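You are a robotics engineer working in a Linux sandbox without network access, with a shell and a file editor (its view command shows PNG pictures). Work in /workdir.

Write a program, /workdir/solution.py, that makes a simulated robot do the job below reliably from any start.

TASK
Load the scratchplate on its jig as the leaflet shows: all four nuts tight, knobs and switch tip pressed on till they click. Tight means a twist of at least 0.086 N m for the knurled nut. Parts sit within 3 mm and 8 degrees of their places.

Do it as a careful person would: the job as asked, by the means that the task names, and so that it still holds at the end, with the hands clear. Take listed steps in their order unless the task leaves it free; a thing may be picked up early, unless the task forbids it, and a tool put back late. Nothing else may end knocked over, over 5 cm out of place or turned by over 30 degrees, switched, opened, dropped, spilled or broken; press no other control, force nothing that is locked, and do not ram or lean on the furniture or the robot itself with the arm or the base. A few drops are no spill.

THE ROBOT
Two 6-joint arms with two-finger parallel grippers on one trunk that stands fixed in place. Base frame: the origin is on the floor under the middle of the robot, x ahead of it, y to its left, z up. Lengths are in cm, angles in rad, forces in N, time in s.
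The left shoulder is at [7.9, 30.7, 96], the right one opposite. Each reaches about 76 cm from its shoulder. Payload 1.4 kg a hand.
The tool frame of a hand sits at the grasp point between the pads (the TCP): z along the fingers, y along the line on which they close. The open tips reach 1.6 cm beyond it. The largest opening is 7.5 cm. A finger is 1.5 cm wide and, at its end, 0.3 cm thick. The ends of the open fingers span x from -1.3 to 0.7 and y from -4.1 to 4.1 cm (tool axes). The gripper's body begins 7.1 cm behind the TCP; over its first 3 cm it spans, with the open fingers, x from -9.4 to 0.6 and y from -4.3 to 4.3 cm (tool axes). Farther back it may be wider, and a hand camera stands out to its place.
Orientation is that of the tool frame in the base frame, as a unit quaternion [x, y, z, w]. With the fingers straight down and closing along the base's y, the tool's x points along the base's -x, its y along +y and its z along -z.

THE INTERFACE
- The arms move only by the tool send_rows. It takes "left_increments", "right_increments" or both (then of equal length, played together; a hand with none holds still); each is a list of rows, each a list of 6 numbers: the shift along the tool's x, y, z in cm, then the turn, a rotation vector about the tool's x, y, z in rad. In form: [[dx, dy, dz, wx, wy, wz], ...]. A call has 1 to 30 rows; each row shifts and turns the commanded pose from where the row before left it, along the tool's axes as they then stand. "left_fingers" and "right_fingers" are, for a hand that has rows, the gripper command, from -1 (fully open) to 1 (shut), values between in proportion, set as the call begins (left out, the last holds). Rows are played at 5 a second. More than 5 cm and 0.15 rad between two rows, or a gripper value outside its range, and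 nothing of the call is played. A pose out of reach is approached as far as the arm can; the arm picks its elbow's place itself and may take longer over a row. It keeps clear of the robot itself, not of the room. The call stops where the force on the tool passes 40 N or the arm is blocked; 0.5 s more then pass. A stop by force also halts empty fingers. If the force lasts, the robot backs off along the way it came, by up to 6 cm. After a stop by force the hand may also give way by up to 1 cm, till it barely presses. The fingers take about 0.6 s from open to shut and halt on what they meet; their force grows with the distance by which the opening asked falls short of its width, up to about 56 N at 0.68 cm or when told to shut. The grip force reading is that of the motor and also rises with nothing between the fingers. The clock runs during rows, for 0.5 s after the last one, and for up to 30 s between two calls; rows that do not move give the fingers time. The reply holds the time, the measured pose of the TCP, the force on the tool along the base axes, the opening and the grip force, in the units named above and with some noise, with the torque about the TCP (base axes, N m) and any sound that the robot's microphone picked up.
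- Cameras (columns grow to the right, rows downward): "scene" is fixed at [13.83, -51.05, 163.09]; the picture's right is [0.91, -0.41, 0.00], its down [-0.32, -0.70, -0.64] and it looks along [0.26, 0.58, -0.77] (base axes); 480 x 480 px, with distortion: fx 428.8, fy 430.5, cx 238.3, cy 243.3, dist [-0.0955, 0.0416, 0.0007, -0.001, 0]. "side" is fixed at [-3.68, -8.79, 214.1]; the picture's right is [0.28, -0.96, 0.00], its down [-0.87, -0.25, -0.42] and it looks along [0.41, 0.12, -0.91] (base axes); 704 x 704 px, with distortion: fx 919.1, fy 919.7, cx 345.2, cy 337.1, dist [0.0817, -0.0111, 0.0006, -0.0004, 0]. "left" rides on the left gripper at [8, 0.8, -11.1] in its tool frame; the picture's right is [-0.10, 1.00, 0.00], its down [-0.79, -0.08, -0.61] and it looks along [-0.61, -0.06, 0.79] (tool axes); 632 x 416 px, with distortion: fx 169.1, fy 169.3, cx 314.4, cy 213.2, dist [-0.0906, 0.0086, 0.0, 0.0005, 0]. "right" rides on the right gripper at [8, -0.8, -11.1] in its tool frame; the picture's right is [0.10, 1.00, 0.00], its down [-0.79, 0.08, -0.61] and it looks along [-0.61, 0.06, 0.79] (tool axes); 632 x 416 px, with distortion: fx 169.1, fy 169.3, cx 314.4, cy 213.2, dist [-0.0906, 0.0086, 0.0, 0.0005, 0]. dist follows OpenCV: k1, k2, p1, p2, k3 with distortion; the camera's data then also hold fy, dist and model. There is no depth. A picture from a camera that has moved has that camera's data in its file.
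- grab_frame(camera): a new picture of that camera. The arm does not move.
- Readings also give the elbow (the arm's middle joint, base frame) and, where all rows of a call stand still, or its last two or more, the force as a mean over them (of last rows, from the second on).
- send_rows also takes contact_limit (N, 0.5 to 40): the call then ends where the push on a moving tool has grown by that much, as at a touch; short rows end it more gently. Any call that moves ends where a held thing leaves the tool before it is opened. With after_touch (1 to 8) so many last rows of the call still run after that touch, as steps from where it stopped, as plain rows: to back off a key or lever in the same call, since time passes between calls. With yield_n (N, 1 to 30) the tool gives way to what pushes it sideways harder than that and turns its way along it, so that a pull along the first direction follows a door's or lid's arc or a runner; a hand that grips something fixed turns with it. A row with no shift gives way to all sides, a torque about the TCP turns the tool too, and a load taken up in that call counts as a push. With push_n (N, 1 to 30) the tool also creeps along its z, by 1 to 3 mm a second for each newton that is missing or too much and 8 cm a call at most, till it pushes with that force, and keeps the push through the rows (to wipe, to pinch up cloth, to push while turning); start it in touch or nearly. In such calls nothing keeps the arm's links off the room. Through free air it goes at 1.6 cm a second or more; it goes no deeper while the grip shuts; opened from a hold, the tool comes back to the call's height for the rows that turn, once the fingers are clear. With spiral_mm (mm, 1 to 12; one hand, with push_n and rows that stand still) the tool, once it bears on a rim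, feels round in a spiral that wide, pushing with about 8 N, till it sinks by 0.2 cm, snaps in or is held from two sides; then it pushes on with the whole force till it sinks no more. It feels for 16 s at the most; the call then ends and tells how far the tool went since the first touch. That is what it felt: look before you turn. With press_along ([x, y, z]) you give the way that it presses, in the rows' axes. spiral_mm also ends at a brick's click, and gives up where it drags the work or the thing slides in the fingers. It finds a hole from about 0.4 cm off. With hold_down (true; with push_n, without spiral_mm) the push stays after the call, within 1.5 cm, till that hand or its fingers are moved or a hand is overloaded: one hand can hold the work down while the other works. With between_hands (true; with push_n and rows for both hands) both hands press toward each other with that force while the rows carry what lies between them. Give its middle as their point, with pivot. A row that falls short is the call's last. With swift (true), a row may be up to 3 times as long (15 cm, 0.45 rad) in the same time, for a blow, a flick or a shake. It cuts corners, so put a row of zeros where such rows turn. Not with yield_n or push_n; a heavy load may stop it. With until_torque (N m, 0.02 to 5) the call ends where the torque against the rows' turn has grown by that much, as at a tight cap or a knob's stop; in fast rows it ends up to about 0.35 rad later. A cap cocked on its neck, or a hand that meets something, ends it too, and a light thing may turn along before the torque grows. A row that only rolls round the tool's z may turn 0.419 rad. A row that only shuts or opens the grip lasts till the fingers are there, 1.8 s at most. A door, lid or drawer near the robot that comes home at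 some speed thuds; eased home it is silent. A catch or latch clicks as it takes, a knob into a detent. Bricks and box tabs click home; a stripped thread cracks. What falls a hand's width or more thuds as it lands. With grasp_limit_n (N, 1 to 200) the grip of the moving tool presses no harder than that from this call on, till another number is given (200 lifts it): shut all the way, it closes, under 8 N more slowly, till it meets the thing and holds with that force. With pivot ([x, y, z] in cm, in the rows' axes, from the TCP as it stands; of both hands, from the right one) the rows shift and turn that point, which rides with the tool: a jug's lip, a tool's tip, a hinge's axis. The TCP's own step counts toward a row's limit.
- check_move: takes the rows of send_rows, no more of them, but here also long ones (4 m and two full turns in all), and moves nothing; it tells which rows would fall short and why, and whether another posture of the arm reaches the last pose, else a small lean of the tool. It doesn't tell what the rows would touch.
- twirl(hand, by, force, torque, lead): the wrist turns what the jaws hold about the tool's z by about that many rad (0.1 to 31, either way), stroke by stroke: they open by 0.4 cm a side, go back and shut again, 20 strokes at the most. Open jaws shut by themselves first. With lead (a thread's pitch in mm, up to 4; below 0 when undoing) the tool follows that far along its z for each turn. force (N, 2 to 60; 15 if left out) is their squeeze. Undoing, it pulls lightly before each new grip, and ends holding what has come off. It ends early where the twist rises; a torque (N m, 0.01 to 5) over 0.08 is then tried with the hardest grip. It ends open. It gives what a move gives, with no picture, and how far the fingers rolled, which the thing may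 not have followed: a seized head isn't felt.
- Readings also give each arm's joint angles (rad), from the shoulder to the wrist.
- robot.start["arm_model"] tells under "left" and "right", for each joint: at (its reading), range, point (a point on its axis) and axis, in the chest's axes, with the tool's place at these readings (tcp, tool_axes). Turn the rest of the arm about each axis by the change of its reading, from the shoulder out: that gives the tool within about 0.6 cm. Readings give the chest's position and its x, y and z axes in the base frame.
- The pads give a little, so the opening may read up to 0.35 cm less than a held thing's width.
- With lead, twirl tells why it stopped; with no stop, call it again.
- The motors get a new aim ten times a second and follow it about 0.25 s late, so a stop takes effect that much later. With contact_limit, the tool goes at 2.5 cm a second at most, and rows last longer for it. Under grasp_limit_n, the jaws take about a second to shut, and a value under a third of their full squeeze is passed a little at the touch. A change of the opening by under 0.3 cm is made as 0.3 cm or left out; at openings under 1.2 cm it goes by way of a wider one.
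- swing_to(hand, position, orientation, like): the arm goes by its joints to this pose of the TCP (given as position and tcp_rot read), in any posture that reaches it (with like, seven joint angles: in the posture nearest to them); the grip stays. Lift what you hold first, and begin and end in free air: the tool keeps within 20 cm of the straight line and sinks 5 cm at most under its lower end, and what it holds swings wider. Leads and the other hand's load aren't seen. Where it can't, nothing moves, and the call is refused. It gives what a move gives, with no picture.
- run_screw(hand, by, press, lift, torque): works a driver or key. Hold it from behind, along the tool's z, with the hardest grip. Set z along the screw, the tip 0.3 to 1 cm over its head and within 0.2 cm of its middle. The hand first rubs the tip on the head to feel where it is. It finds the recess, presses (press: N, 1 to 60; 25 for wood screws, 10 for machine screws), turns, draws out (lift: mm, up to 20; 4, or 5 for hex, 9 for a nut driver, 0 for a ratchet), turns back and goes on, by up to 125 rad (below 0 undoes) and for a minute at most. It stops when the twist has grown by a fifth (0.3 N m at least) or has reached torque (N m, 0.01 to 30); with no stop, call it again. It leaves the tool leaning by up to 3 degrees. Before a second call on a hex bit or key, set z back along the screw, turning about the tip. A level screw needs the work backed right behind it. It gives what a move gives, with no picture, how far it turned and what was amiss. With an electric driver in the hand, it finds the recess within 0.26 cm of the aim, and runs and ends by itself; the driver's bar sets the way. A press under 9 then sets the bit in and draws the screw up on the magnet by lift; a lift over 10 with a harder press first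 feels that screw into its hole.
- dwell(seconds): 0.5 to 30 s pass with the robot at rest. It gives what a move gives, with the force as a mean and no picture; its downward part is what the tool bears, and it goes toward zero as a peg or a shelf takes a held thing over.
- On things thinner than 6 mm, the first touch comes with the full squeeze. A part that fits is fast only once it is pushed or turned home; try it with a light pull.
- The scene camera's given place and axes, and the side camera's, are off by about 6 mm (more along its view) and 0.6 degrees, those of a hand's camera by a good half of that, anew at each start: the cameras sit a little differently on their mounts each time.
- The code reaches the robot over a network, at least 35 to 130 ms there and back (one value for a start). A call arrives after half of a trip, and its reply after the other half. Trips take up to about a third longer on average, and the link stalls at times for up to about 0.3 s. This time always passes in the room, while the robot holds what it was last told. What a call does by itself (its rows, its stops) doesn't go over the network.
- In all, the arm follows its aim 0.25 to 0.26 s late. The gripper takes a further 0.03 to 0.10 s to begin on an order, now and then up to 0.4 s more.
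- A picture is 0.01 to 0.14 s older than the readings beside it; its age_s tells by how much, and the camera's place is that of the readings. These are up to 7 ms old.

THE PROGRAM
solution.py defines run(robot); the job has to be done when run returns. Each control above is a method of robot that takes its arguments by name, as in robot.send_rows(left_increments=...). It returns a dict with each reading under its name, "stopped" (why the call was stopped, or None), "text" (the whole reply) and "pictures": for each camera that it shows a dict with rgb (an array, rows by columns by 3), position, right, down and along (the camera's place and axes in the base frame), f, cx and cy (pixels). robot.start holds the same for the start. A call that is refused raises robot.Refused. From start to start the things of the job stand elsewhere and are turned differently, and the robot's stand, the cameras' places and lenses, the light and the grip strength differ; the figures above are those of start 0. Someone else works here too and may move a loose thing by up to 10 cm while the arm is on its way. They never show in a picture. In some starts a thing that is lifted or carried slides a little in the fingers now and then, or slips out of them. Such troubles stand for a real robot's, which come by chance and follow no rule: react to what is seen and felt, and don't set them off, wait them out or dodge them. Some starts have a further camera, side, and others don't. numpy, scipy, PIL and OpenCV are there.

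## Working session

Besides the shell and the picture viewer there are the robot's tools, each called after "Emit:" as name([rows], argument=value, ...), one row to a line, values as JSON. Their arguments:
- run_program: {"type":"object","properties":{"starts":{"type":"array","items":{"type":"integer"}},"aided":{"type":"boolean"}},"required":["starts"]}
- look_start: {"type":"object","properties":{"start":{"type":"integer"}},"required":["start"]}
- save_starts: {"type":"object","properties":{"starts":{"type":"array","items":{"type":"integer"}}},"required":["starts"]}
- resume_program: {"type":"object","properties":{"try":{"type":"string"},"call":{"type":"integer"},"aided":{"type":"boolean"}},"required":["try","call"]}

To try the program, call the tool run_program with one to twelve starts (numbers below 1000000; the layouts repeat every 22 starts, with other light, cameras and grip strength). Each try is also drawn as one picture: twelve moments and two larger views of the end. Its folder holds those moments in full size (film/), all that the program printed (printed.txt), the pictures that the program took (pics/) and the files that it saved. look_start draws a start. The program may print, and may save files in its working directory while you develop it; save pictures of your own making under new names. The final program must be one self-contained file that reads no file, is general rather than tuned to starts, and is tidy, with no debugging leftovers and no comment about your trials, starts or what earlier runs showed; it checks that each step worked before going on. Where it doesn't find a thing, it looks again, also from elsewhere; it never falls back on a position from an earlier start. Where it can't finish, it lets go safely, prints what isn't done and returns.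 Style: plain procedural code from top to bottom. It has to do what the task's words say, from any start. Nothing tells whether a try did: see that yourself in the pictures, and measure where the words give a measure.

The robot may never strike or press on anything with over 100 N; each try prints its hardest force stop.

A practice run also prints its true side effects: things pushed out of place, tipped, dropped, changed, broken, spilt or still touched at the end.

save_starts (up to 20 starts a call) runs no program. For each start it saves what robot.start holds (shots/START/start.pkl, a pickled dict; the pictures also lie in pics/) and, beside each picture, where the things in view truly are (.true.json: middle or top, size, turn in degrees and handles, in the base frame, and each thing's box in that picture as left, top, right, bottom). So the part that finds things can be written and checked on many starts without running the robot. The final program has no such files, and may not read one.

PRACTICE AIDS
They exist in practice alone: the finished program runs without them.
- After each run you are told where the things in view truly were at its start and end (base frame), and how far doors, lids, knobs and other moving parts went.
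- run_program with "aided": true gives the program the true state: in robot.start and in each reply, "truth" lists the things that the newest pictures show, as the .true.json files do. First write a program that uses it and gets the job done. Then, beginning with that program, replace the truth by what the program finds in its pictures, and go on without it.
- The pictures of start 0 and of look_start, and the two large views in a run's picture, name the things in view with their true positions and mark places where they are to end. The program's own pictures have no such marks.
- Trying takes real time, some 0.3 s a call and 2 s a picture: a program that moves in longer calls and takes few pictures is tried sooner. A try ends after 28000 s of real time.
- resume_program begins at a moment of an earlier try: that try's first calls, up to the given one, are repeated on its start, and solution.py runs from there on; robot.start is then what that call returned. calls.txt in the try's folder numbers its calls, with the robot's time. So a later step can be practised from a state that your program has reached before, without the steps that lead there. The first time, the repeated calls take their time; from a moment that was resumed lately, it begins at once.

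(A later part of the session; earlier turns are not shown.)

```bash
cd /workdir; cat src/c_parts.py
```

```text
# ------------------------------------------------------------------- parts

def prism(outline, bottom, top, sharp=False):
    """An upright convex solid: its bounding planes and points along its edges."""
    rim = edge_points(outline, 0.0, 0.3)
    sides = np.roll(outline, -1, 0) - outline
    normals = np.c_[sides[:, 1], -sides[:, 0]] / np.linalg.norm(sides, axis=1, keepdims=True)
    planes = np.vstack([np.c_[normals, np.zeros(len(normals)), -(normals * outline).sum(1)],
                        [[0, 0, 1, -top], [0, 0, -1, bottom]]])
    return dict(outline=outline, bottom=bottom, top=top, rim=rim, planes=planes, sharp=sharp)


def stadium(length, width):
    return oblong(length, width, width / 2, count=6)


def rod(diameter, bottom, top):
    return prism(disc(diameter, count=max(12, int(diameter * 11))), bottom, top)


def box(length, width, bottom, top, middle=(0, 0)):
    return prism(oblong(length, width, 0, middle), bottom, top, True)


SHAPES = {
    "pickup": [prism(stadium(8.36, 2.42), 0, 0.17), prism(stadium(6.47, 1.26), 0.17, 1.75),
               prism(stadium(6.6, 1.39), 1.75, 1.9)],
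    "cap": [prism(stadium(6.98, 1.84), 0, 1.82)],
    "switch": [box(1.53, 1.76, 0, 2.53), rod(0.87, 2.53, 3.32), rod(0.38, 3.32, 4.93)],
    "pot": [rod(2.38, 0, 1.37), box(0.9, 1.58, 0, 1.16, (-1.44, 0)), rod(0.86, 1.37, 2.29), rod(0.59, 2.29, 3.68),
            *(box(0.38, 0.26, 0.3, 1.17, (-1.71, y)) for y in (-0.5, 0, 0.5))],
    "jack": [box(2.35, 1.85, 0, 2.18), rod(0.91, 2.18, 3.07)],
    "nut": [rod(1.52, 0, 0.38), rod(0.98, 0.37, 0.38)],
    "knob": [rod(1.9, 0, 1.49)],
    "tip": [rod(0.84, 0, 1.55)],
    "strip": [box(19.3, 2.8, 0, 0.3)],
    "peg": [rod(1.2, 0, 2.0)],
}


PLATE_OUTLINE = np.array([
    (6.95, 11.4), (6.4, 11.52), (5.7, 11.45), (5.25, 11.22), (4.45, 10.6), (2.95, 10.2), (1.75, 10.13), (-1.2, 10.13),
    (-2.3, 10.28), (-3.65, 10.68), (-4.5, 11.22), (-5.5, 12.12), (-6.2, 12.48), (-6.7, 12.56), (-7.35, 12.44),
    (-7.76, 12.2), (-8.03, 11.8), (-8.13, 11.2), (-7.72, 8.9), (-7.52, 6.5), (-7.52, -5.05), (-7.33, -7.0),
    (-6.9, -8.85), (-6.55, -9.9), (-5.85, -10.9), (-4.95, -11.58), (-4.0, -11.92), (-3.3, -11.98), (-2.2, -11.82),
    (-1.63, -11.52), (-1.2, -10.9), (-0.48, -8.45), (0.08, -7.24), (0.55, -6.9), (1.45, -6.58), (2.05, -6.48),
    (7.0, -6.37), (7.5, -6.18), (7.88, -5.77), (8.13, -4.5), (8.12, -0.7), (7.78, 9.45), (7.6, 10.75), (7.35, 11.12)])
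PLATE_HOLES = [stadium(7.1, 1.92) + slot for slot in SLOTS] + [disc(1.0, stud, 12) for stud in STUDS]
PLATE_THICKNESS = 0.2
SHAPES["plate"] = np.vstack([edge_points(PLATE_OUTLINE, PLATE_THICKNESS * 0.75, 0.6)]
                            + [edge_points(hole, PLATE_THICKNESS * 0.75, 0.35, -1) for hole in PLATE_HOLES])


PLATE_BODIES = [prism(piece[ConvexHull(piece).vertices], 0, PLATE_THICKNESS)
                for piece in (PLATE_OUTLINE[PLATE_OUTLINE[:, 1] > -7.3], PLATE_OUTLINE[19:33])]
JIG_BODY = prism(JIG_OUTLINE, 0, JIG_TOP)


def moved_planes(planes, pose):
    return planes @ inv(pose)


def hull_planes(points):
    return np.unique(ConvexHull(points).equations.round(5), axis=0)


def behind(points, eye, planes, margin=0.03):
    """Which points a convex solid hides from the eye."""
    start, end = points @ planes[:, :3].T + planes[:, 3] + margin, planes[:, :3] @ eye + planes[:, 3] + margin
    share = start / np.where(abs(start - end) < 1e-9, 1e-9, start - end)
    enter = np.where(start > 0, np.where(end > 0, 2, share), 0).max(1)
    leave = np.where((start <= 0) & (end > 0), share, 1).min(1)
    return enter < leave


def seen_edges(shape, eye):
    """Points, tangents and outward normals of a shape's edges that show from an eye, in its frame."""
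    rows = []
    for solid in shape:
        rim = solid["rim"]
        facing = ((eye - rim[:, 0]) * rim[:, 2]).sum(1) > 0
        for height, way in ((solid["top"], 1), (solid["bottom"], -1)):
            edge = rim[facing | (way * (eye[2] - height) > 0)].copy()
            edge[:, 0, 2] = height
            rows.append(edge)
        front = solid["planes"][:-2] @ np.append(eye, 1) > 0
        count = max(1, int((solid["top"] - solid["bottom"]) / 0.25))
        heights = solid["bottom"] + (np.arange(count) + 1) / (count + 1) * (solid["top"] - solid["bottom"])
        for k in np.flatnonzero((front != np.roll(front, 1)) | (front & solid["sharp"])):
            outward = solid["planes"][k, :3] + solid["planes"][:-2][k - 1, :3]
            rows.append([[[*solid["outline"][k], z], [0, 0, 1], outward] for z in heights])
    rows = np.vstack(rows)
    for solid in shape if len(shape) > 1 else ():
        rows = rows[~behind(rows[:, 0], eye, solid["planes"])]
    return rows


def hand_solids(view):
    """The hand's own solids in a view, as planes in the bench frame."""
    tool = view["pose"] @ inv(view["mount"])
    blocks = [on_finger(block, side, view["opening"]) for block in FINGER_BLOCKS for side in (1, -1)]
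    return [moved_planes(hull_planes(block), tool) for block in blocks + BODY_BLOCKS]


def shown_edges(view, shape, pose, others=()):
    """Edges of a shape at a bench pose that neither the hand nor other solids hide in a view."""
    eye = view["pose"][:3, 3]
    rows = shape if isinstance(shape, np.ndarray) else seen_edges(shape, apply(inv(pose), eye))
    points = apply(pose, rows[:, 0])
    if "solids" not in view:
        view["solids"] = hand_solids(view)
    keep = in_frame(view, pixels(view, points)) & (apply(inv(view["pose"]), points)[:, 2] > 1)
    for planes in view["solids"]:
        keep &= ~behind(points, eye, planes, -0.1)
    for planes in others:
        keep &= ~behind(points, eye, planes)
    return rows[keep]


def contrast(view):
    """The picture with its dark tones spread, and the local direction of its edges."""
    if "tones" not in view:
        view["tones"] = 110 * np.log(view["soft"] + 25)
        across, down = (cv2.Sobel(view["tones"], -1, *order) / 8 for order in ((1, 0), (0, 1)))
        grain = np.dstack([(across ** 2 - down ** 2).mean(2), 2 * (across * down).mean(2), (across ** 2 + down ** 2).mean(2)])
        grain = cv2.GaussianBlur(grain, (0, 0), 0.6)
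        view["grain"] = grain[..., :2] / (grain[..., 2:] + 16)
    return view["tones"], view["grain"]


def spots_at(view, poses, points):
    """Pixels of a thing's points for each of its poses."""
    into = inv(view["pose"]) @ poses
    return project(view, np.einsum("kij,nj->kni", into[:, :3, :3], points) + into[:, None, :3, 3])


def edge_agreement(view, spots, normals):
    """From -1 to 1 for each spot: how well an edge of the picture runs across the normal there."""
    grain = sample(contrast(view)[1], spots, cv2.INTER_LINEAR)
    return grain[..., 0] * (normals[:, 0] ** 2 - normals[:, 1] ** 2) + grain[..., 1] * 2 * normals[:, 0] * normals[:, 1]


def edge_scores(views, shape, poses, others=()):
    """How well the edges in the views fit each of many poses, all near the middle one."""
    middle, total, count = poses[len(poses) // 2], np.zeros(len(poses)), 0
    for view in views:
        rows = shown_edges(view, shape, middle, others)
        if len(rows) > 5:
            normals = edge_normals(view, inv(view["pose"]) @ middle, *rows.transpose(1, 0, 2))[1]
            total += edge_agreement(view, spots_at(view, poses, rows[:, 0]), normals).sum(1)
            count += len(rows)
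    return total / (count + 10)


def grain_round(view, poses, points):
    """The direction of the picture's edges at and round a thing's points, for each of its poses."""
    around = 1.2 * np.array([(0, 0), (1, 0), (-1, 0), (0, 1), (0, -1)])
    return sample(contrast(view)[1], spots_at(view, poses, points)[:, :, None] + around, cv2.INTER_LINEAR)


def search_pose(views, shape, poses, others=()):
    scores = edge_scores(views, shape, poses, others)
    return poses[np.argmax(scores)], float(scores.max())


def nearest_edges(view, spots, normals, span):
    """The strongest change of colour along each normal: how far off it is, and its strength."""
    steps = np.arange(-span - 1, span + 1.01, 0.5)
    along = normals[:, ::-1] * [1, -1]
    line = spots[:, None] + steps[None, :, None] * normals[:, None]
    profile = sum(sample(contrast(view)[0], line + k * along[:, None]) for k in (-0.7, 0.7)) / 2
    change, steps = profile[:, 2:] - profile[:, :-2], steps[1:-1]
    strength = np.sqrt((change ** 2).mean(2))
    peaks = (strength[:, 1:-1] >= strength[:, :-2]) & (strength[:, 1:-1] >= strength[:, 2:])
    best = 1 + np.argmax(peaks * np.minimum(strength[:, 1:-1], 25) * np.exp(-(steps[1:-1] / span) ** 2), 1)
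    before, peak, after = (strength[np.arange(len(best)), best + k] for k in (-1, 0, 1))
    offset = steps[best] + 0.5 * np.clip(0.5 * (before - after) / np.minimum(before - 2 * peak + after, -1e-6), -1, 1)
    rise = change[np.arange(len(best)), best].mean(1)
    return offset + PART_BLEED * np.tanh(rise / 20), np.where(peaks.any(1), peak, 0)


PART_BLEED = 0.33


def fit_pose(views, shape, pose, spread, others=(), frame=None, spans=(2.5, 2, 1.5, 1.5)):
    """Refine a shape's pose by its edges. spread: how far it may be off, along and about the frame's axes."""
    frame = pose if frame is None else frame
    spread, offset = np.maximum(spread, 1e-4), np.zeros(6)

    def placed(six):
        return frame @ to_pose(six) @ inv(frame) @ pose

    for span in spans:
        found = []
        for view in views:
            rows = shown_edges(view, shape, placed(offset), others)
            if len(rows) > 5:
                spots, normals = edge_normals(view, inv(view["pose"]) @ placed(offset), *rows.transpose(1, 0, 2))
                away, strength = nearest_edges(view, spots, normals, span)
                found.append((view, rows[:, 0], spots + away[:, None] * normals, normals, strength))
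        if not found:
            return pose, 0.0
        trust = np.concatenate([np.clip((strength - 2.5) / 8, 0, 1) for *_, strength in found])

        def misses(six):
            return np.concatenate([((pixels(view, apply(placed(six), points)) - seen) * normals).sum(1)
                                   for view, points, seen, normals, _ in found])

        for _ in range(2):
            miss, slope = jacobian(misses, offset)
            weight = 2 * trust / (1 + (miss / (span / 3.5)) ** 2)
            offset = offset - np.linalg.solve(slope.T @ (weight[:, None] * slope) + np.diag(spread ** -2),
                                              slope.T @ (weight * miss) + offset / spread ** 2)
    return placed(offset), float((trust * (abs(miss) < 0.6)).sum() / (len(miss) + 5))


# ------------------------------------------------------------ finding them

def tints(view):
    """Lightness, redness and blueness of each pixel, as logarithms, against the green bench top."""
    if "tints" not in view:
        logs = np.log(view["soft"] + 6)
        values = np.dstack([logs.mean(2), logs[..., 0] - logs[..., 1], logs[..., 2] - logs[..., 1]])
        green = values[(view["hidden"] == 0) & (values[..., 1] + values[..., 2] < -0.2) & (values[..., 1] < -0.02)]
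        view["tints"] = values - (np.median(green, 0) if len(green) > 500 else np.array([4.6, -0.15, -0.23])).astype(np.float32)
    return view["tints"]


COLOURS = {
    "green": ((0.0, 0.0, 0.0), (0.6, 0.06, 0.06)),
    "cream": ((0.65, 0.24, 0.02), (0.25, 0.06, 0.07)),
    "black": ((-0.9, 0.22, 0.12), (0.5, 0.07, 0.10)),
    "steel": ((0.3, 0.22, 0.08), (0.45, 0.06, 0.09)),
    "brass": ((-0.1, 0.43, -0.55), (0.5, 0.10, 0.25)),
    "shell": ((-0.4, 0.85, -0.28), (0.5, 0.22, 0.25)),
    "coil": ((-1.0, 0.72, -0.55), (0.5, 0.25, 0.35)),
    "copper": ((-0.5, 0.85, -0.54), (0.5, 0.14, 0.2)),
    "wood": ((0.25, 0.40, -0.25), (0.45, 0.06, 0.09)),
    "amber": ((0.0, 0.66, -0.75), (0.5, 0.14, 0.3)),
}


def likeness(values, colours):
    """From 0 to 1: how much tints look like the nearest of some colours."""
    return np.max([np.exp(-0.3 * (((values - mean) / spread) ** 2).sum(-1))
                   for mean, spread in np.float32([COLOURS[name] for name in colours.split()])], 0)


# What shows of each kind: colours, height, filled outline, holes in it, weight.
PATCHES = {
    "plate": [("shell", 1.4, PLATE_OUTLINE, PLATE_HOLES, 1.0)],
    "cap": [("cream", 1.8, stadium(7.0, 1.8), [], 1.0)],
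    "pickup": [("black coil", 0.3, stadium(8.3, 2.3), [], 0.9), ("steel", 1.9, stadium(6.0, 0.6), [], 0.6)],
    "jack": [("black", 1.9, oblong(2.35, 1.85), [], 0.8), ("steel", 2.8, disc(0.9), [], 0.6)],
    "pot": [("steel", 1.3, disc(2.3), [], 0.8), ("brass", 3.1, disc(0.6), [], 0.5),
            ("brass coil", 1.1, oblong(0.7, 1.5, 0, (-1.55, 0)), [], 0.5)],
    "knob": [("black", 1.3, disc(1.9), [], 1.3)],
    "strip": [("wood brass", 0.3, oblong(19.3, 2.8), [], 1.3)],
    "nut": [("brass", 1.75, disc(1.5), [disc(0.8)], 1.3)],
    "switch": [("steel", 2.55, oblong(1.55, 1.75), [], 0.9), ("steel", 3.2, disc(0.8), [], 0.5)],
    "tip": [("amber", 0.4, oblong(1.5, 0.7), [], 1.3)],
}
COUNTS = {"plate": 1, "cap": 3, "pickup": 3, "jack": 1, "pot": 2, "knob": 2, "strip": 1, "nut": 4, "switch": 1, "tip": 1}
PERIODS = {"plate": 2 * np.pi, "pot": 2 * np.pi, "tip": 2 * np.pi, "knob": 0.0, "nut": 0.0}
ROUND = ("knob", "nut", "tip")
REST_HEIGHTS = {"plate": 1.2, "nut": 1.32, "tip": 0.42}
CELL = 0.2
BENCH_REGION = (-27.5, 16, -52, 20)
LYING = turn(1, np.pi / 2) @ shift(0, 0, -0.78)


def resting(kind, x, y, yaw):
    """Pose of a loose part as it lies about on the bench."""
    return flat(x, y, yaw, REST_HEIGHTS.get(kind, 0.0)) @ (LYING if kind == "tip" else np.eye(4))


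def colour_layer(views, colours, height, xs, ys):
    """For a level grid: how much its points look like some colours, in the mean over the views."""
    grid = np.stack([*np.meshgrid(xs, ys, indexing="ij"), np.full((len(xs), len(ys)), height)], -1).astype(np.float32)
    total, weights = 0.0, 2e-5
    for view in views:
        points = apply(inv(view["pose"]), grid)
        spots = project(view, points)
        distance = np.linalg.norm(points, axis=-1)
        valid = (points[..., 2] > 1) & in_frame(view, spots, 2) & (sample(view["hidden"], spots, cv2.INTER_NEAREST) == 0)
        weight = valid * (view["pose"][2, 3] - height) / distance ** 3
        total, weights = total + weight * sample(likeness(tints(view), colours), spots, cv2.INTER_LINEAR), weights + weight
    return (total / weights).astype(np.float32)


def stencil(outline, holes, yaw):
    """Weights that sum the inside of an outline and subtract a band round it."""
    half = int(np.linalg.norm(outline, axis=1).max() / CELL) + 5
    fine = np.zeros((8 * half + 4,) * 2, np.uint8)
    for shape, value in [(outline, 255)] + [(hole, 0) for hole in holes]:
        spots = (shape @ turn(2, yaw)[:2, :2].T / CELL + half) * 4 + 1.5
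        cv2.fillPoly(fine, [np.round(spots[:, ::-1] * 16).astype(np.int32)], value, shift=4)
    band = cv2.dilate(fine, cv2.getStructuringElement(cv2.MORPH_ELLIPSE, (29, 29))) - cv2.dilate(fine, np.ones((5, 5)))
    inside, band = (cv2.resize(mask.astype(np.float32), None, fx=0.25, fy=0.25, interpolation=cv2.INTER_AREA)
< truncated lines 302-376 >
...ndexing="ij"))
    return flat(pose[0, 3] + x, pose[1, 3] + y, yaw) @ shift(-pose[0, 3], -pose[1, 3]) @ pose


def colour_match(views, kind, pose):
    """From 0 to 1: how well the views show a kind's colours at a pose."""
    if kind in COATS and pose[2, 2] < 0.8:
        return float(coat_scores(views, kind, pose[None])[0])
    base = pose @ inv(resting(kind, 0, 0, 0))
    matches, weights = [], []
    for colours, height, outline, holes, weight in PATCHES[kind]:
        middle = outline.mean(0)
        inner = middle + (edge_points(outline, height, 0.4)[:, 0, :2] - middle) * (0.85 if holes else 0.6)
        points = apply(base, np.c_[inner, np.full(len(inner), height)])
        values = []
        for view in views:
            spots = pixels(view, points)
            clear = in_frame(view, spots) & (sample(view["hidden"], spots, cv2.INTER_NEAREST) == 0)
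            values += list(likeness(sample(tints(view), spots, cv2.INTER_LINEAR), colours)[clear])
        matches.append(np.mean(values) if values else 0.0)
        weights.append(weight)
    return float(np.average(matches, weights=weights))


LEVEL = np.array([0.2, 0.2, 0.0, 0.0, 0.0, 0.06])


def amber_blot(view, point):
    """The tip's blot near a point: the eye, the ray to its middle, and its long axis. None if there is none."""
    eye = view["pose"][:3, 3]
    across = np.linalg.svd((point - eye)[None])[2][1:]
    grid = np.stack(np.meshgrid(*[np.arange(-2.6, 2.6, 0.05)] * 2), -1)
    _, redness, blueness = np.moveaxis(sample(tints(view), pixels(view, point + grid @ across), cv2.INTER_LINEAR), -1, 0)
    amber = cv2.morphologyEx(((redness > 0.36) & (blueness < -0.42)).astype(np.uint8), cv2.MORPH_CLOSE, round_kernel(0.3))
    outlines = cv2.findContours(amber, cv2.RETR_EXTERNAL, cv2.CHAIN_APPROX_SIMPLE)[0]
    filled = [cv2.fillConvexPoly(np.zeros_like(amber), cv2.convexHull(outline), 1) for outline in outlines]
    blots = [grid[mask > 0] for mask in filled if 150 < mask.sum() < 1050]
    if not blots:
        return None
    blot = min(blots, key=lambda blot: norm(blot.mean(0)))
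    ray, (spreads, axes) = point + blot.mean(0) @ across - eye, np.linalg.eigh(np.cov(blot.T))
    return eye, ray / norm(ray), axes[:, 1] @ across * (1 - spreads[0] / spreads[1])


def fit_tip(views, pose):
    """The tip's pose near a guess, standing or lying, and how far its blots are from that in the worst view."""
    middle = apply(pose, (0, 0, 0.78))
    blots = [amber_blot(view, middle) for view in views]
    if any(blot is None for blot in blots):
        return pose, np.inf
    eyes, rays, axes = (np.array(column) for column in zip(*blots))
    across, normals = np.eye(3) - rays[:, :, None] * rays[:, None], np.cross(rays, axes)
    way = np.linalg.eigh(normals[:, :2].T @ normals[:, :2])[1][:, 0]
    way = way * np.copysign(1, way @ pose[:2, 2])
    fits = []
    for height, stance in ((0.78, turn(1, np.pi * (pose[2, 2] < -0.8)) @ shift(0, 0, -0.78)), (0.42, LYING)):
        z = support(middle) + height
        x, y = np.linalg.solve(across.sum(0)[:2, :2], np.einsum("nij,nj->i", across, eyes - [0, 0, z])[:2])
        found = flat(x, y, np.arctan2(way[1], way[0]), z) @ stance
        misses = np.linalg.norm(np.einsum("nij,nj->ni", across, eyes - [x, y, z]), axis=1)
        fits.append((found, float(np.hypot(misses, 0.7 * normals @ found[:3, 2]).max())))
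    return min(fits, key=lambda fit: fit[1])


def hollowness(view, middle, axis, length, diameter):
    """How much the end of a round part toward the camera looks like a dark hole in a lighter ring.

    Also which end that is: 1 is the one that the axis points to."""
    ray = view["pose"][:3, 3] - middle
    end, across, on_face = np.sign(ray @ axis), np.linalg.svd(ray[None])[2][1:], np.linalg.svd(axis[None])[2][1:]
    centres = middle + end * axis * length / 2 + HOLE_GRID[6:-6, 6:-6].reshape(-1, 1, 2) @ across
    red = view["rgb"][..., 0].astype(np.float32)
    face = sample(red, pixels(view, centres + np.vstack([(0, 0), disc(0.72 * diameter, count=10)]) @ on_face))
    side = sample(red, pixels(view, middle + disc(0.3, count=6) @ across)).mean()
    return float((np.sort(face[:, 1:], 1)[:, :2].mean(1) - face[:, 0]).max() / side), end


# The colours of each kind's solids, and how it may lie when it has fallen: its tilt and its turn about its own axis.
COATS = {"pickup": ("black", "coil copper", "black"), "cap": ("cream",), "switch": ("steel",) * 3,
         "pot": ("steel", "coil amber", "steel", "brass amber"), "jack": ("black", "steel"), "knob": ("black",), "nut": ("brass",)}
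SIDEWAYS = [(np.pi / 2, 0), (np.pi / 2, np.pi / 2)]
FALLEN = {"pickup": [(1.85, 0), (np.pi, 0)], "cap": [(np.pi / 2, 0)], "switch": SIDEWAYS, "jack": SIDEWAYS,
          "pot": [(tilt, spin) for tilt in (np.pi / 2, 1.94) for spin in (0.23, np.pi - 0.23)], "knob": [(np.pi / 2, 0)], "nut": []}

# The holes that tell a kind's two ends apart: their places along its x, their width, and the end that they are in.
HOLES = {"cap": (np.linspace(-2.6, 2.6, 6), 0.5, 1), "knob": ((0.0,), 0.6, -1)}


def coat_scores(views, kind, poses, others=()):
    """From 0 to 1: how well the colours in the views fit each of many poses, all near the middle one."""
    middle, total, count = poses[len(poses) // 2], np.zeros(len(poses)), 0
    hiding = list(others) + solids([dict(kind=kind, pose=middle)])
    for solid, colours in zip(SHAPES[kind], COATS[kind]):
        rim, low, high = solid["rim"][::2, 0], solid["bottom"], solid["top"]
        inner = rim.mean(0) + 0.6 * (rim - rim.mean(0))
        points = np.vstack([inner + [0, 0, z] for z in (low, high)]
                           + [rim + [0, 0, z] for z in np.linspace(low, high, int((high - low) / 0.4) + 2)[1:-1]])
        for view in views:
            shown = shown_edges(view, points[:, None], middle, hiding)[:, 0]
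            if len(shown):
                if colours not in view:
                    view[colours] = likeness(tints(view), colours)
                total += sample(view[colours], spots_at(view, poses, shown), cv2.INTER_LINEAR).sum(1)
                count += len(shown)
    return total / (count + 5)


def centre_of(kind, pose):
    points = points_of(kind, np.eye(4))
    return apply(pose, (points.min(0) + points.max(0)) / 2)


def right_way_up(views, kind, pose):
    """A cap or a knob fits its edges either way up: the pose that has its holes where the views show them."""
    places, width, holed_end = HOLES[kind]
    length, axis, seen = SHAPES[kind][0]["top"], pose[:3, 2], {}
    for view in views:
        ray = view["pose"][:3, 3] - centre_of(kind, pose)
        if abs(ray @ axis) > 0.45 * norm(ray):
            hollows = [hollowness(view, apply(pose, (x, 0, length / 2)), axis, length, 2.3 * width) for x in places]
            hollow, end = np.median(hollows, 0)
            seen[end] = min(seen.get(end, np.inf), hollow)
    wrong = holed_end * sum(end * (hollow - 0.3) for end, hollow in seen.items()) < 0
    return pose @ shift(0, 0, length) @ turn(0, np.pi) if wrong else pose


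def clash(kind, pose, others):
    """The share of a part at a pose that would lie inside other solids."""
    centre = centre_of(kind, pose)
    points = centre + 0.7 * (points_of(kind, pose) - centre)
    inside = [(points @ planes[:, :3].T + planes[:, 3]).max(1) < 0 for planes in others]
    return float(np.any(inside, 0).mean())


def fit_stance(views, kind, point, others, bias):
    """The best of all the ways in which a kind can rest near a point: how well edges and colours fit, and its pose.

    bias is what it counts for to be upright."""
    def best(poses):
        scores = edge_scores(views, SHAPES[kind], poses, others) + coat_scores(views, kind, poses, others)
        return float(scores.max()) - clash(kind, poses[np.argmax(scores)], others), poses[np.argmax(scores)]

    def refined(pose):
        pose = best(nudges(pose, 0.24, 7, np.linspace(-0.16, 0.16, 9)))[1]
        level, tipped = (best(fit_pose(views, SHAPES[kind], pose, spread, others, shift(centre_of(kind, pose)), spans)[0][None])
                         for spread, spans in ((LEVEL, (2, 1.5)), (np.array([0.3, 0.3, 0.3, 0.2, 0.2, 0.1]), (4, 3, 2, 1.5))))
        floating = points_of(kind, tipped[1])[:, 2].min() > support(point) + 0.5
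        return tipped if tipped[0] > level[0] + 0.12 and not floating else level

    def rank(fit):
        return fit[0] + bias * (fit[1][2, 2] > 0.8)

    fits = []
    for tilt, spin in [(0, 0)] + FALLEN[kind]:
        stance = turn(0, tilt) @ turn(2, spin) @ shift(-centre_of(kind, np.eye(4)))
        period = 2 * np.pi if np.sin(tilt) > 0.1 else PERIODS.get(kind, np.pi)
        fits += [best(nudges(flat(*point[:2], yaw) @ grounded(kind, stance, support(point)), 1.2, 13))
                 for yaw in np.arange(0, max(period - 0.01, 0.01), np.pi / 10)]
    return max((refined(pose) for _, pose in sorted(fits, key=rank)[-6:]), key=rank)


def blots(views, kind, near, count):
    """The points where something new with a kind's colours lies on the bench or the jig; those near a point come first."""
    xs, ys = np.arange(*BENCH_REGION[:2], CELL), np.arange(*BENCH_REGION[2:], CELL)
    grid = np.stack(np.meshgrid(xs, ys, indexing="ij"), -1)
    index, tops = cells(grid), level_tops()
    plate = (paint(of_kind("plate")) > paint([]))[index]
    known = cv2.dilate(paint(state["parts"]) - tops, round_kernel(0.3))[index] > 0
    was_free = (cv2.dilate(np.float32(state["bare"]), round_kernel(1.2)) + tops)[index] > 0
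    own, plain, shell = (colour_layer(views, colours, tops[index] + 0.6, xs, ys)
                         for colours in (" ".join(COATS[kind]), "green wood", "shell"))
    layer = own * (1 - np.where(plate, shell, plain)) ** 2 * (was_free & ~known & (grid[..., 0] < 10))
    size = np.ptp(points_of(kind, np.eye(4)), axis=0).max() ** 0.5 / CELL
    scores = cv2.GaussianBlur(layer, (0, 0), 0.35 * size) - cv2.GaussianBlur(layer, (0, 0), 1.2 * size)
    scores = scores / (1 + ((grid - near[:2]) ** 2).sum(-1) / 200)
    points = []
    for _ in range(count):
        i, j = np.unravel_index(np.argmax(scores), scores.shape)
        points.append(np.array([xs[i], ys[j], tops[index][i, j] + 0.8]))
        scores[max(0, i - 8):i + 9, max(0, j - 8):j + 9] = -9
    return points


def pin_down(views, kind, pose, reach_by=0.4, others=(), any_yaw=False):
    """Best pose of a resting part near a guess, and how well its edges and its colours fit."""
    period = PERIODS.get(kind, np.pi) if abs(pose[2, 2]) > 0.8 else 2 * np.pi
    yaws = np.linspace(-0.12, 0.12, 7) * (0.4 if kind in ("plate", "strip") else 1) if period else (0.0,)
    about = shift(pose[:3, 3])
    fits = []
    for yaw in np.arange(0, period - 0.01, np.pi if kind == "tip" else np.pi / 12) if any_yaw and period else (0.0,):
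        guess = about @ turn(2, yaw) @ inv(about) @ pose
        found, edges = search_pose(views, SHAPES[kind], nudges(guess, reach_by, 2 * int(reach_by / 0.1) + 1, yaws), others)
        fits.append((edges + 0.6 * colour_match(views, kind, found), edges, found))
    _, edges, found = max(fits, key=lambda fit: fit[0])
    if kind == "pot":
        fits = [search_pose(views, SHAPES[kind], nudges(found @ turn(2, yaw), 0.12, 5), others)
                for yaw in np.linspace(-0.28, 0.28, 15)]
        found, edges = max(fits, key=lambda fit: fit[1] - 0.25 * (not any_yaw) * abs(yaw_of(inv(pose) @ fit[0])))
    found, _ = fit_pose(views, SHAPES[kind], found, LEVEL * [1, 1, 1, 1, 1, period > 0], others, shift(found[:3, 3]))
    return found, edges, colour_match(views, kind, found)


def fit_plate(views, pose, pivot):
    """The plate's pose near a guess, from which it may have slid and tipped about a frame, and how well its edges fit."""
    shape, others = SHAPES["plate"], solids([part for part in state["parts"] if part["kind"] != "plate"])

    def edge_on(guess):  # all its edges then fall on one line, which fits any straight edge in the picture
        return abs(apply(inv(guess), views[0]["pose"][:3, 3])[2] - PLATE_THICKNESS / 2) < 0.6

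    def refined(guess):
        for spans in ((4, 3), (2, 1.5, 1.5)):
            guess, fit = fit_pose(views, shape, guess, np.array([0.3, 0.3, 0.4, 0.05, 0.05, 0.03]), others, None, spans)
        return (pose, 0.0) if edge_on(guess) else (guess, fit)

    best = refined(pose)
    if best[1] < 0.5:
        x, y, z = (grid.ravel() for grid in np.meshgrid(np.linspace(-1.4, 1.4, 15), (-0.2, 0, 0.2), np.linspace(-1.4, 1.4, 15)))
        groups = [pivot @ shift(x, y, z) @ turn(1, pitch) @ turn(0, roll) @ inv(pivot) @ pose
                  for pitch in np.linspace(-0.54, 0.54, 37) for roll in (np.linspace(-0.16, 0.16, 9) if abs(pitch) < 0.25 else (0,))]
        groups = [group[abs(apply(inv(group), views[0]["pose"][:3, 3])[:, 2]) > 0.8] for group in groups]
        guesses = [search_pose(views, shape, group, others) for group in groups if len(group)]
        found = max((refined(guess) for guess, _ in sorted(guesses, key=lambda guess: -guess[1])[:6]), key=lambda fit: fit[1])
        if found[1] > best[1] + 0.08:
            return found
    return best


def overlap(kind, pose, part):
    """Whether a kind at a pose would stand where another part is."""
    points = apply(inv(part["pose"]) @ pose, [corners(solid).mean(0) for solid in bodies(kind)])
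    return any((points @ solid["planes"][:-2, :3].T + solid["planes"][:-2, 3]).max(1).min() < 0.3
               for solid in bodies(part["kind"]))


def along_strip(views, strip):
    """The places on the strip whose edges look most like a nut."""
    found = []
    for x in np.arange(-9.0, 9.1, 0.6):
        guess = resting("nut", *apply(strip["pose"], [x, 0, 0])[:2], 0.0)
        pose, edges = search_pose(nearest_views(views, guess, 5), SHAPES["nut"], nudges(guess, 0.3, 7))
        found.append((edges, pose[0, 3], pose[1, 3], 0.0))
    return sorted(found, reverse=True)


def identify(views, kind, known, region):
    """Likely loose parts of a kind that are not among the known ones, with their scores, the best first."""
    strips = [part for part in known if part["kind"] == "strip"]
    if kind == "nut":
        guesses = sum((along_strip(views, strip) for strip in strips), [])
        known = [part for part in known if part["kind"] != "strip"]
    else:
        guesses = candidates(views, kind, region, COUNTS[kind] + 5)
    found = []
    for score, x, y, yaw in guesses:
        pose = resting(kind, x, y, yaw)
        if score > 0.15 and not any(overlap(kind, pose, part) for part in known + [one for _, one in found]):
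            near = nearest_views(views, pose, 5)
            pose, edges, match = pin_down(near, kind, pose, 0.4, [JIG_BODY["planes"]], kind in ("pot", "jack", "switch", "tip"))
            found.append((score + edges + match, dict(kind=kind, pose=pose, placed=False, views=[], marks=(score, edges, match))))
    return sorted(found, key=lambda one: -one[0])
```

```bash
cd /workdir; sed -n 298,380p src/c_parts.py
```

```text
        spots = (shape @ turn(2, yaw)[:2, :2].T / CELL + half) * 4 + 1.5
        cv2.fillPoly(fine, [np.round(spots[:, ::-1] * 16).astype(np.int32)], value, shift=4)
    band = cv2.dilate(fine, cv2.getStructuringElement(cv2.MORPH_ELLIPSE, (29, 29))) - cv2.dilate(fine, np.ones((5, 5)))
    inside, band = (cv2.resize(mask.astype(np.float32), None, fx=0.25, fy=0.25, interpolation=cv2.INTER_AREA)
                    for mask in (fine, band))
    return inside / inside.sum() - band / band.sum()


def candidates(views, kind, region, count):
    """The places in a region (x from, x to, y from, y to) whose colours look most like a kind."""
    large = kind in ("plate", "strip")
    margin = 14 if large else 5
    xs, ys = (np.arange(low - margin, high + margin, CELL) for low, high in (region[:2], region[2:]))
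    layers = [colour_layer(views, colours, height, xs, ys) for colours, height, *_ in PATCHES[kind]]
    yaws = np.arange(0, PERIODS.get(kind, np.pi) + 1e-3, rad(3 if large else 10))
    best, best_yaw = np.full(layers[0].shape, -9.0), np.zeros(layers[0].shape)
    for yaw in yaws:
        scores = sum(weight * cv2.filter2D(layer, -1, stencil(outline, holes, yaw))
                     for layer, (_, _, outline, holes, weight) in zip(layers, PATCHES[kind]))
        best_yaw[scores > best] = yaw
        best = np.maximum(best, scores)
    edge = int(margin / CELL)
    best[:edge], best[-edge:], best[:, :edge], best[:, -edge:] = -9, -9, -9, -9
    found = []
    for _ in range(count):
        i, j = np.unravel_index(np.argmax(best), best.shape)
        found.append((float(best[i, j]), xs[i], ys[j], best_yaw[i, j]))
        best[max(0, i - 7):i + 8, max(0, j - 7):j + 8] = -9
    return found


def corners(solid):
    return np.vstack([np.c_[solid["outline"], np.full(len(solid["outline"]), z)] for z in (solid["bottom"], solid["top"])])


def bodies(kind):
    return PLATE_BODIES if kind == "plate" else SHAPES[kind]


def points_of(kind, pose):
    return apply(pose, np.vstack([corners(solid) for solid in bodies(kind)]))


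def grounded(kind, pose, height=0.0):
    """The pose moved up or down till its lowest point is at a height."""
    return shift(0, 0, height - points_of(kind, pose)[:, 2].min()) @ pose


def upright(part):
    return part["pose"][2, 2] > 0.8


def solids(parts, but=None):
    """The parts' convex solids as planes in the bench frame."""
    return [moved_planes(solid["planes"], part["pose"]) for part in parts if part is not but
            for solid in bodies(part["kind"])]


def carry(hand, tool):
    """Move the held part along with the tool."""
    part = state[hand]["held"]
    if part:
        part["pose"] = tool @ part["grip"]


def nearest_views(views, pose, count):
    """The views that show a place best."""
    def worth(view):
        point = apply(inv(view["pose"]), pose[:3, 3] + [0, 0, 1])
        spot = project(view, point)[None]
        clear = point[2] > 1 and in_frame(view, spot, 10)[0] and not sample(view["hidden"], spot, cv2.INTER_NEAREST)[0]
        return clear * view["pose"][2, 3] / norm(point) ** 3
    return [view for view in sorted(views, key=worth, reverse=True)[:count] if worth(view) > 0]


def nudges(pose, reach_by, count, yaws=(0.0,)):
    """Poses on a level grid round one, turned about the upright; the given one is in the middle."""
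    steps = np.linspace(-reach_by, reach_by, count)
    x, y, yaw = (grid.ravel() for grid in np.meshgrid(steps, steps, yaws, indexing="ij"))
    return flat(pose[0, 3] + x, pose[1, 3] + y, yaw) @ shift(-pose[0, 3], -pose[1, 3]) @ pose


def colour_match(views, kind, pose):
```

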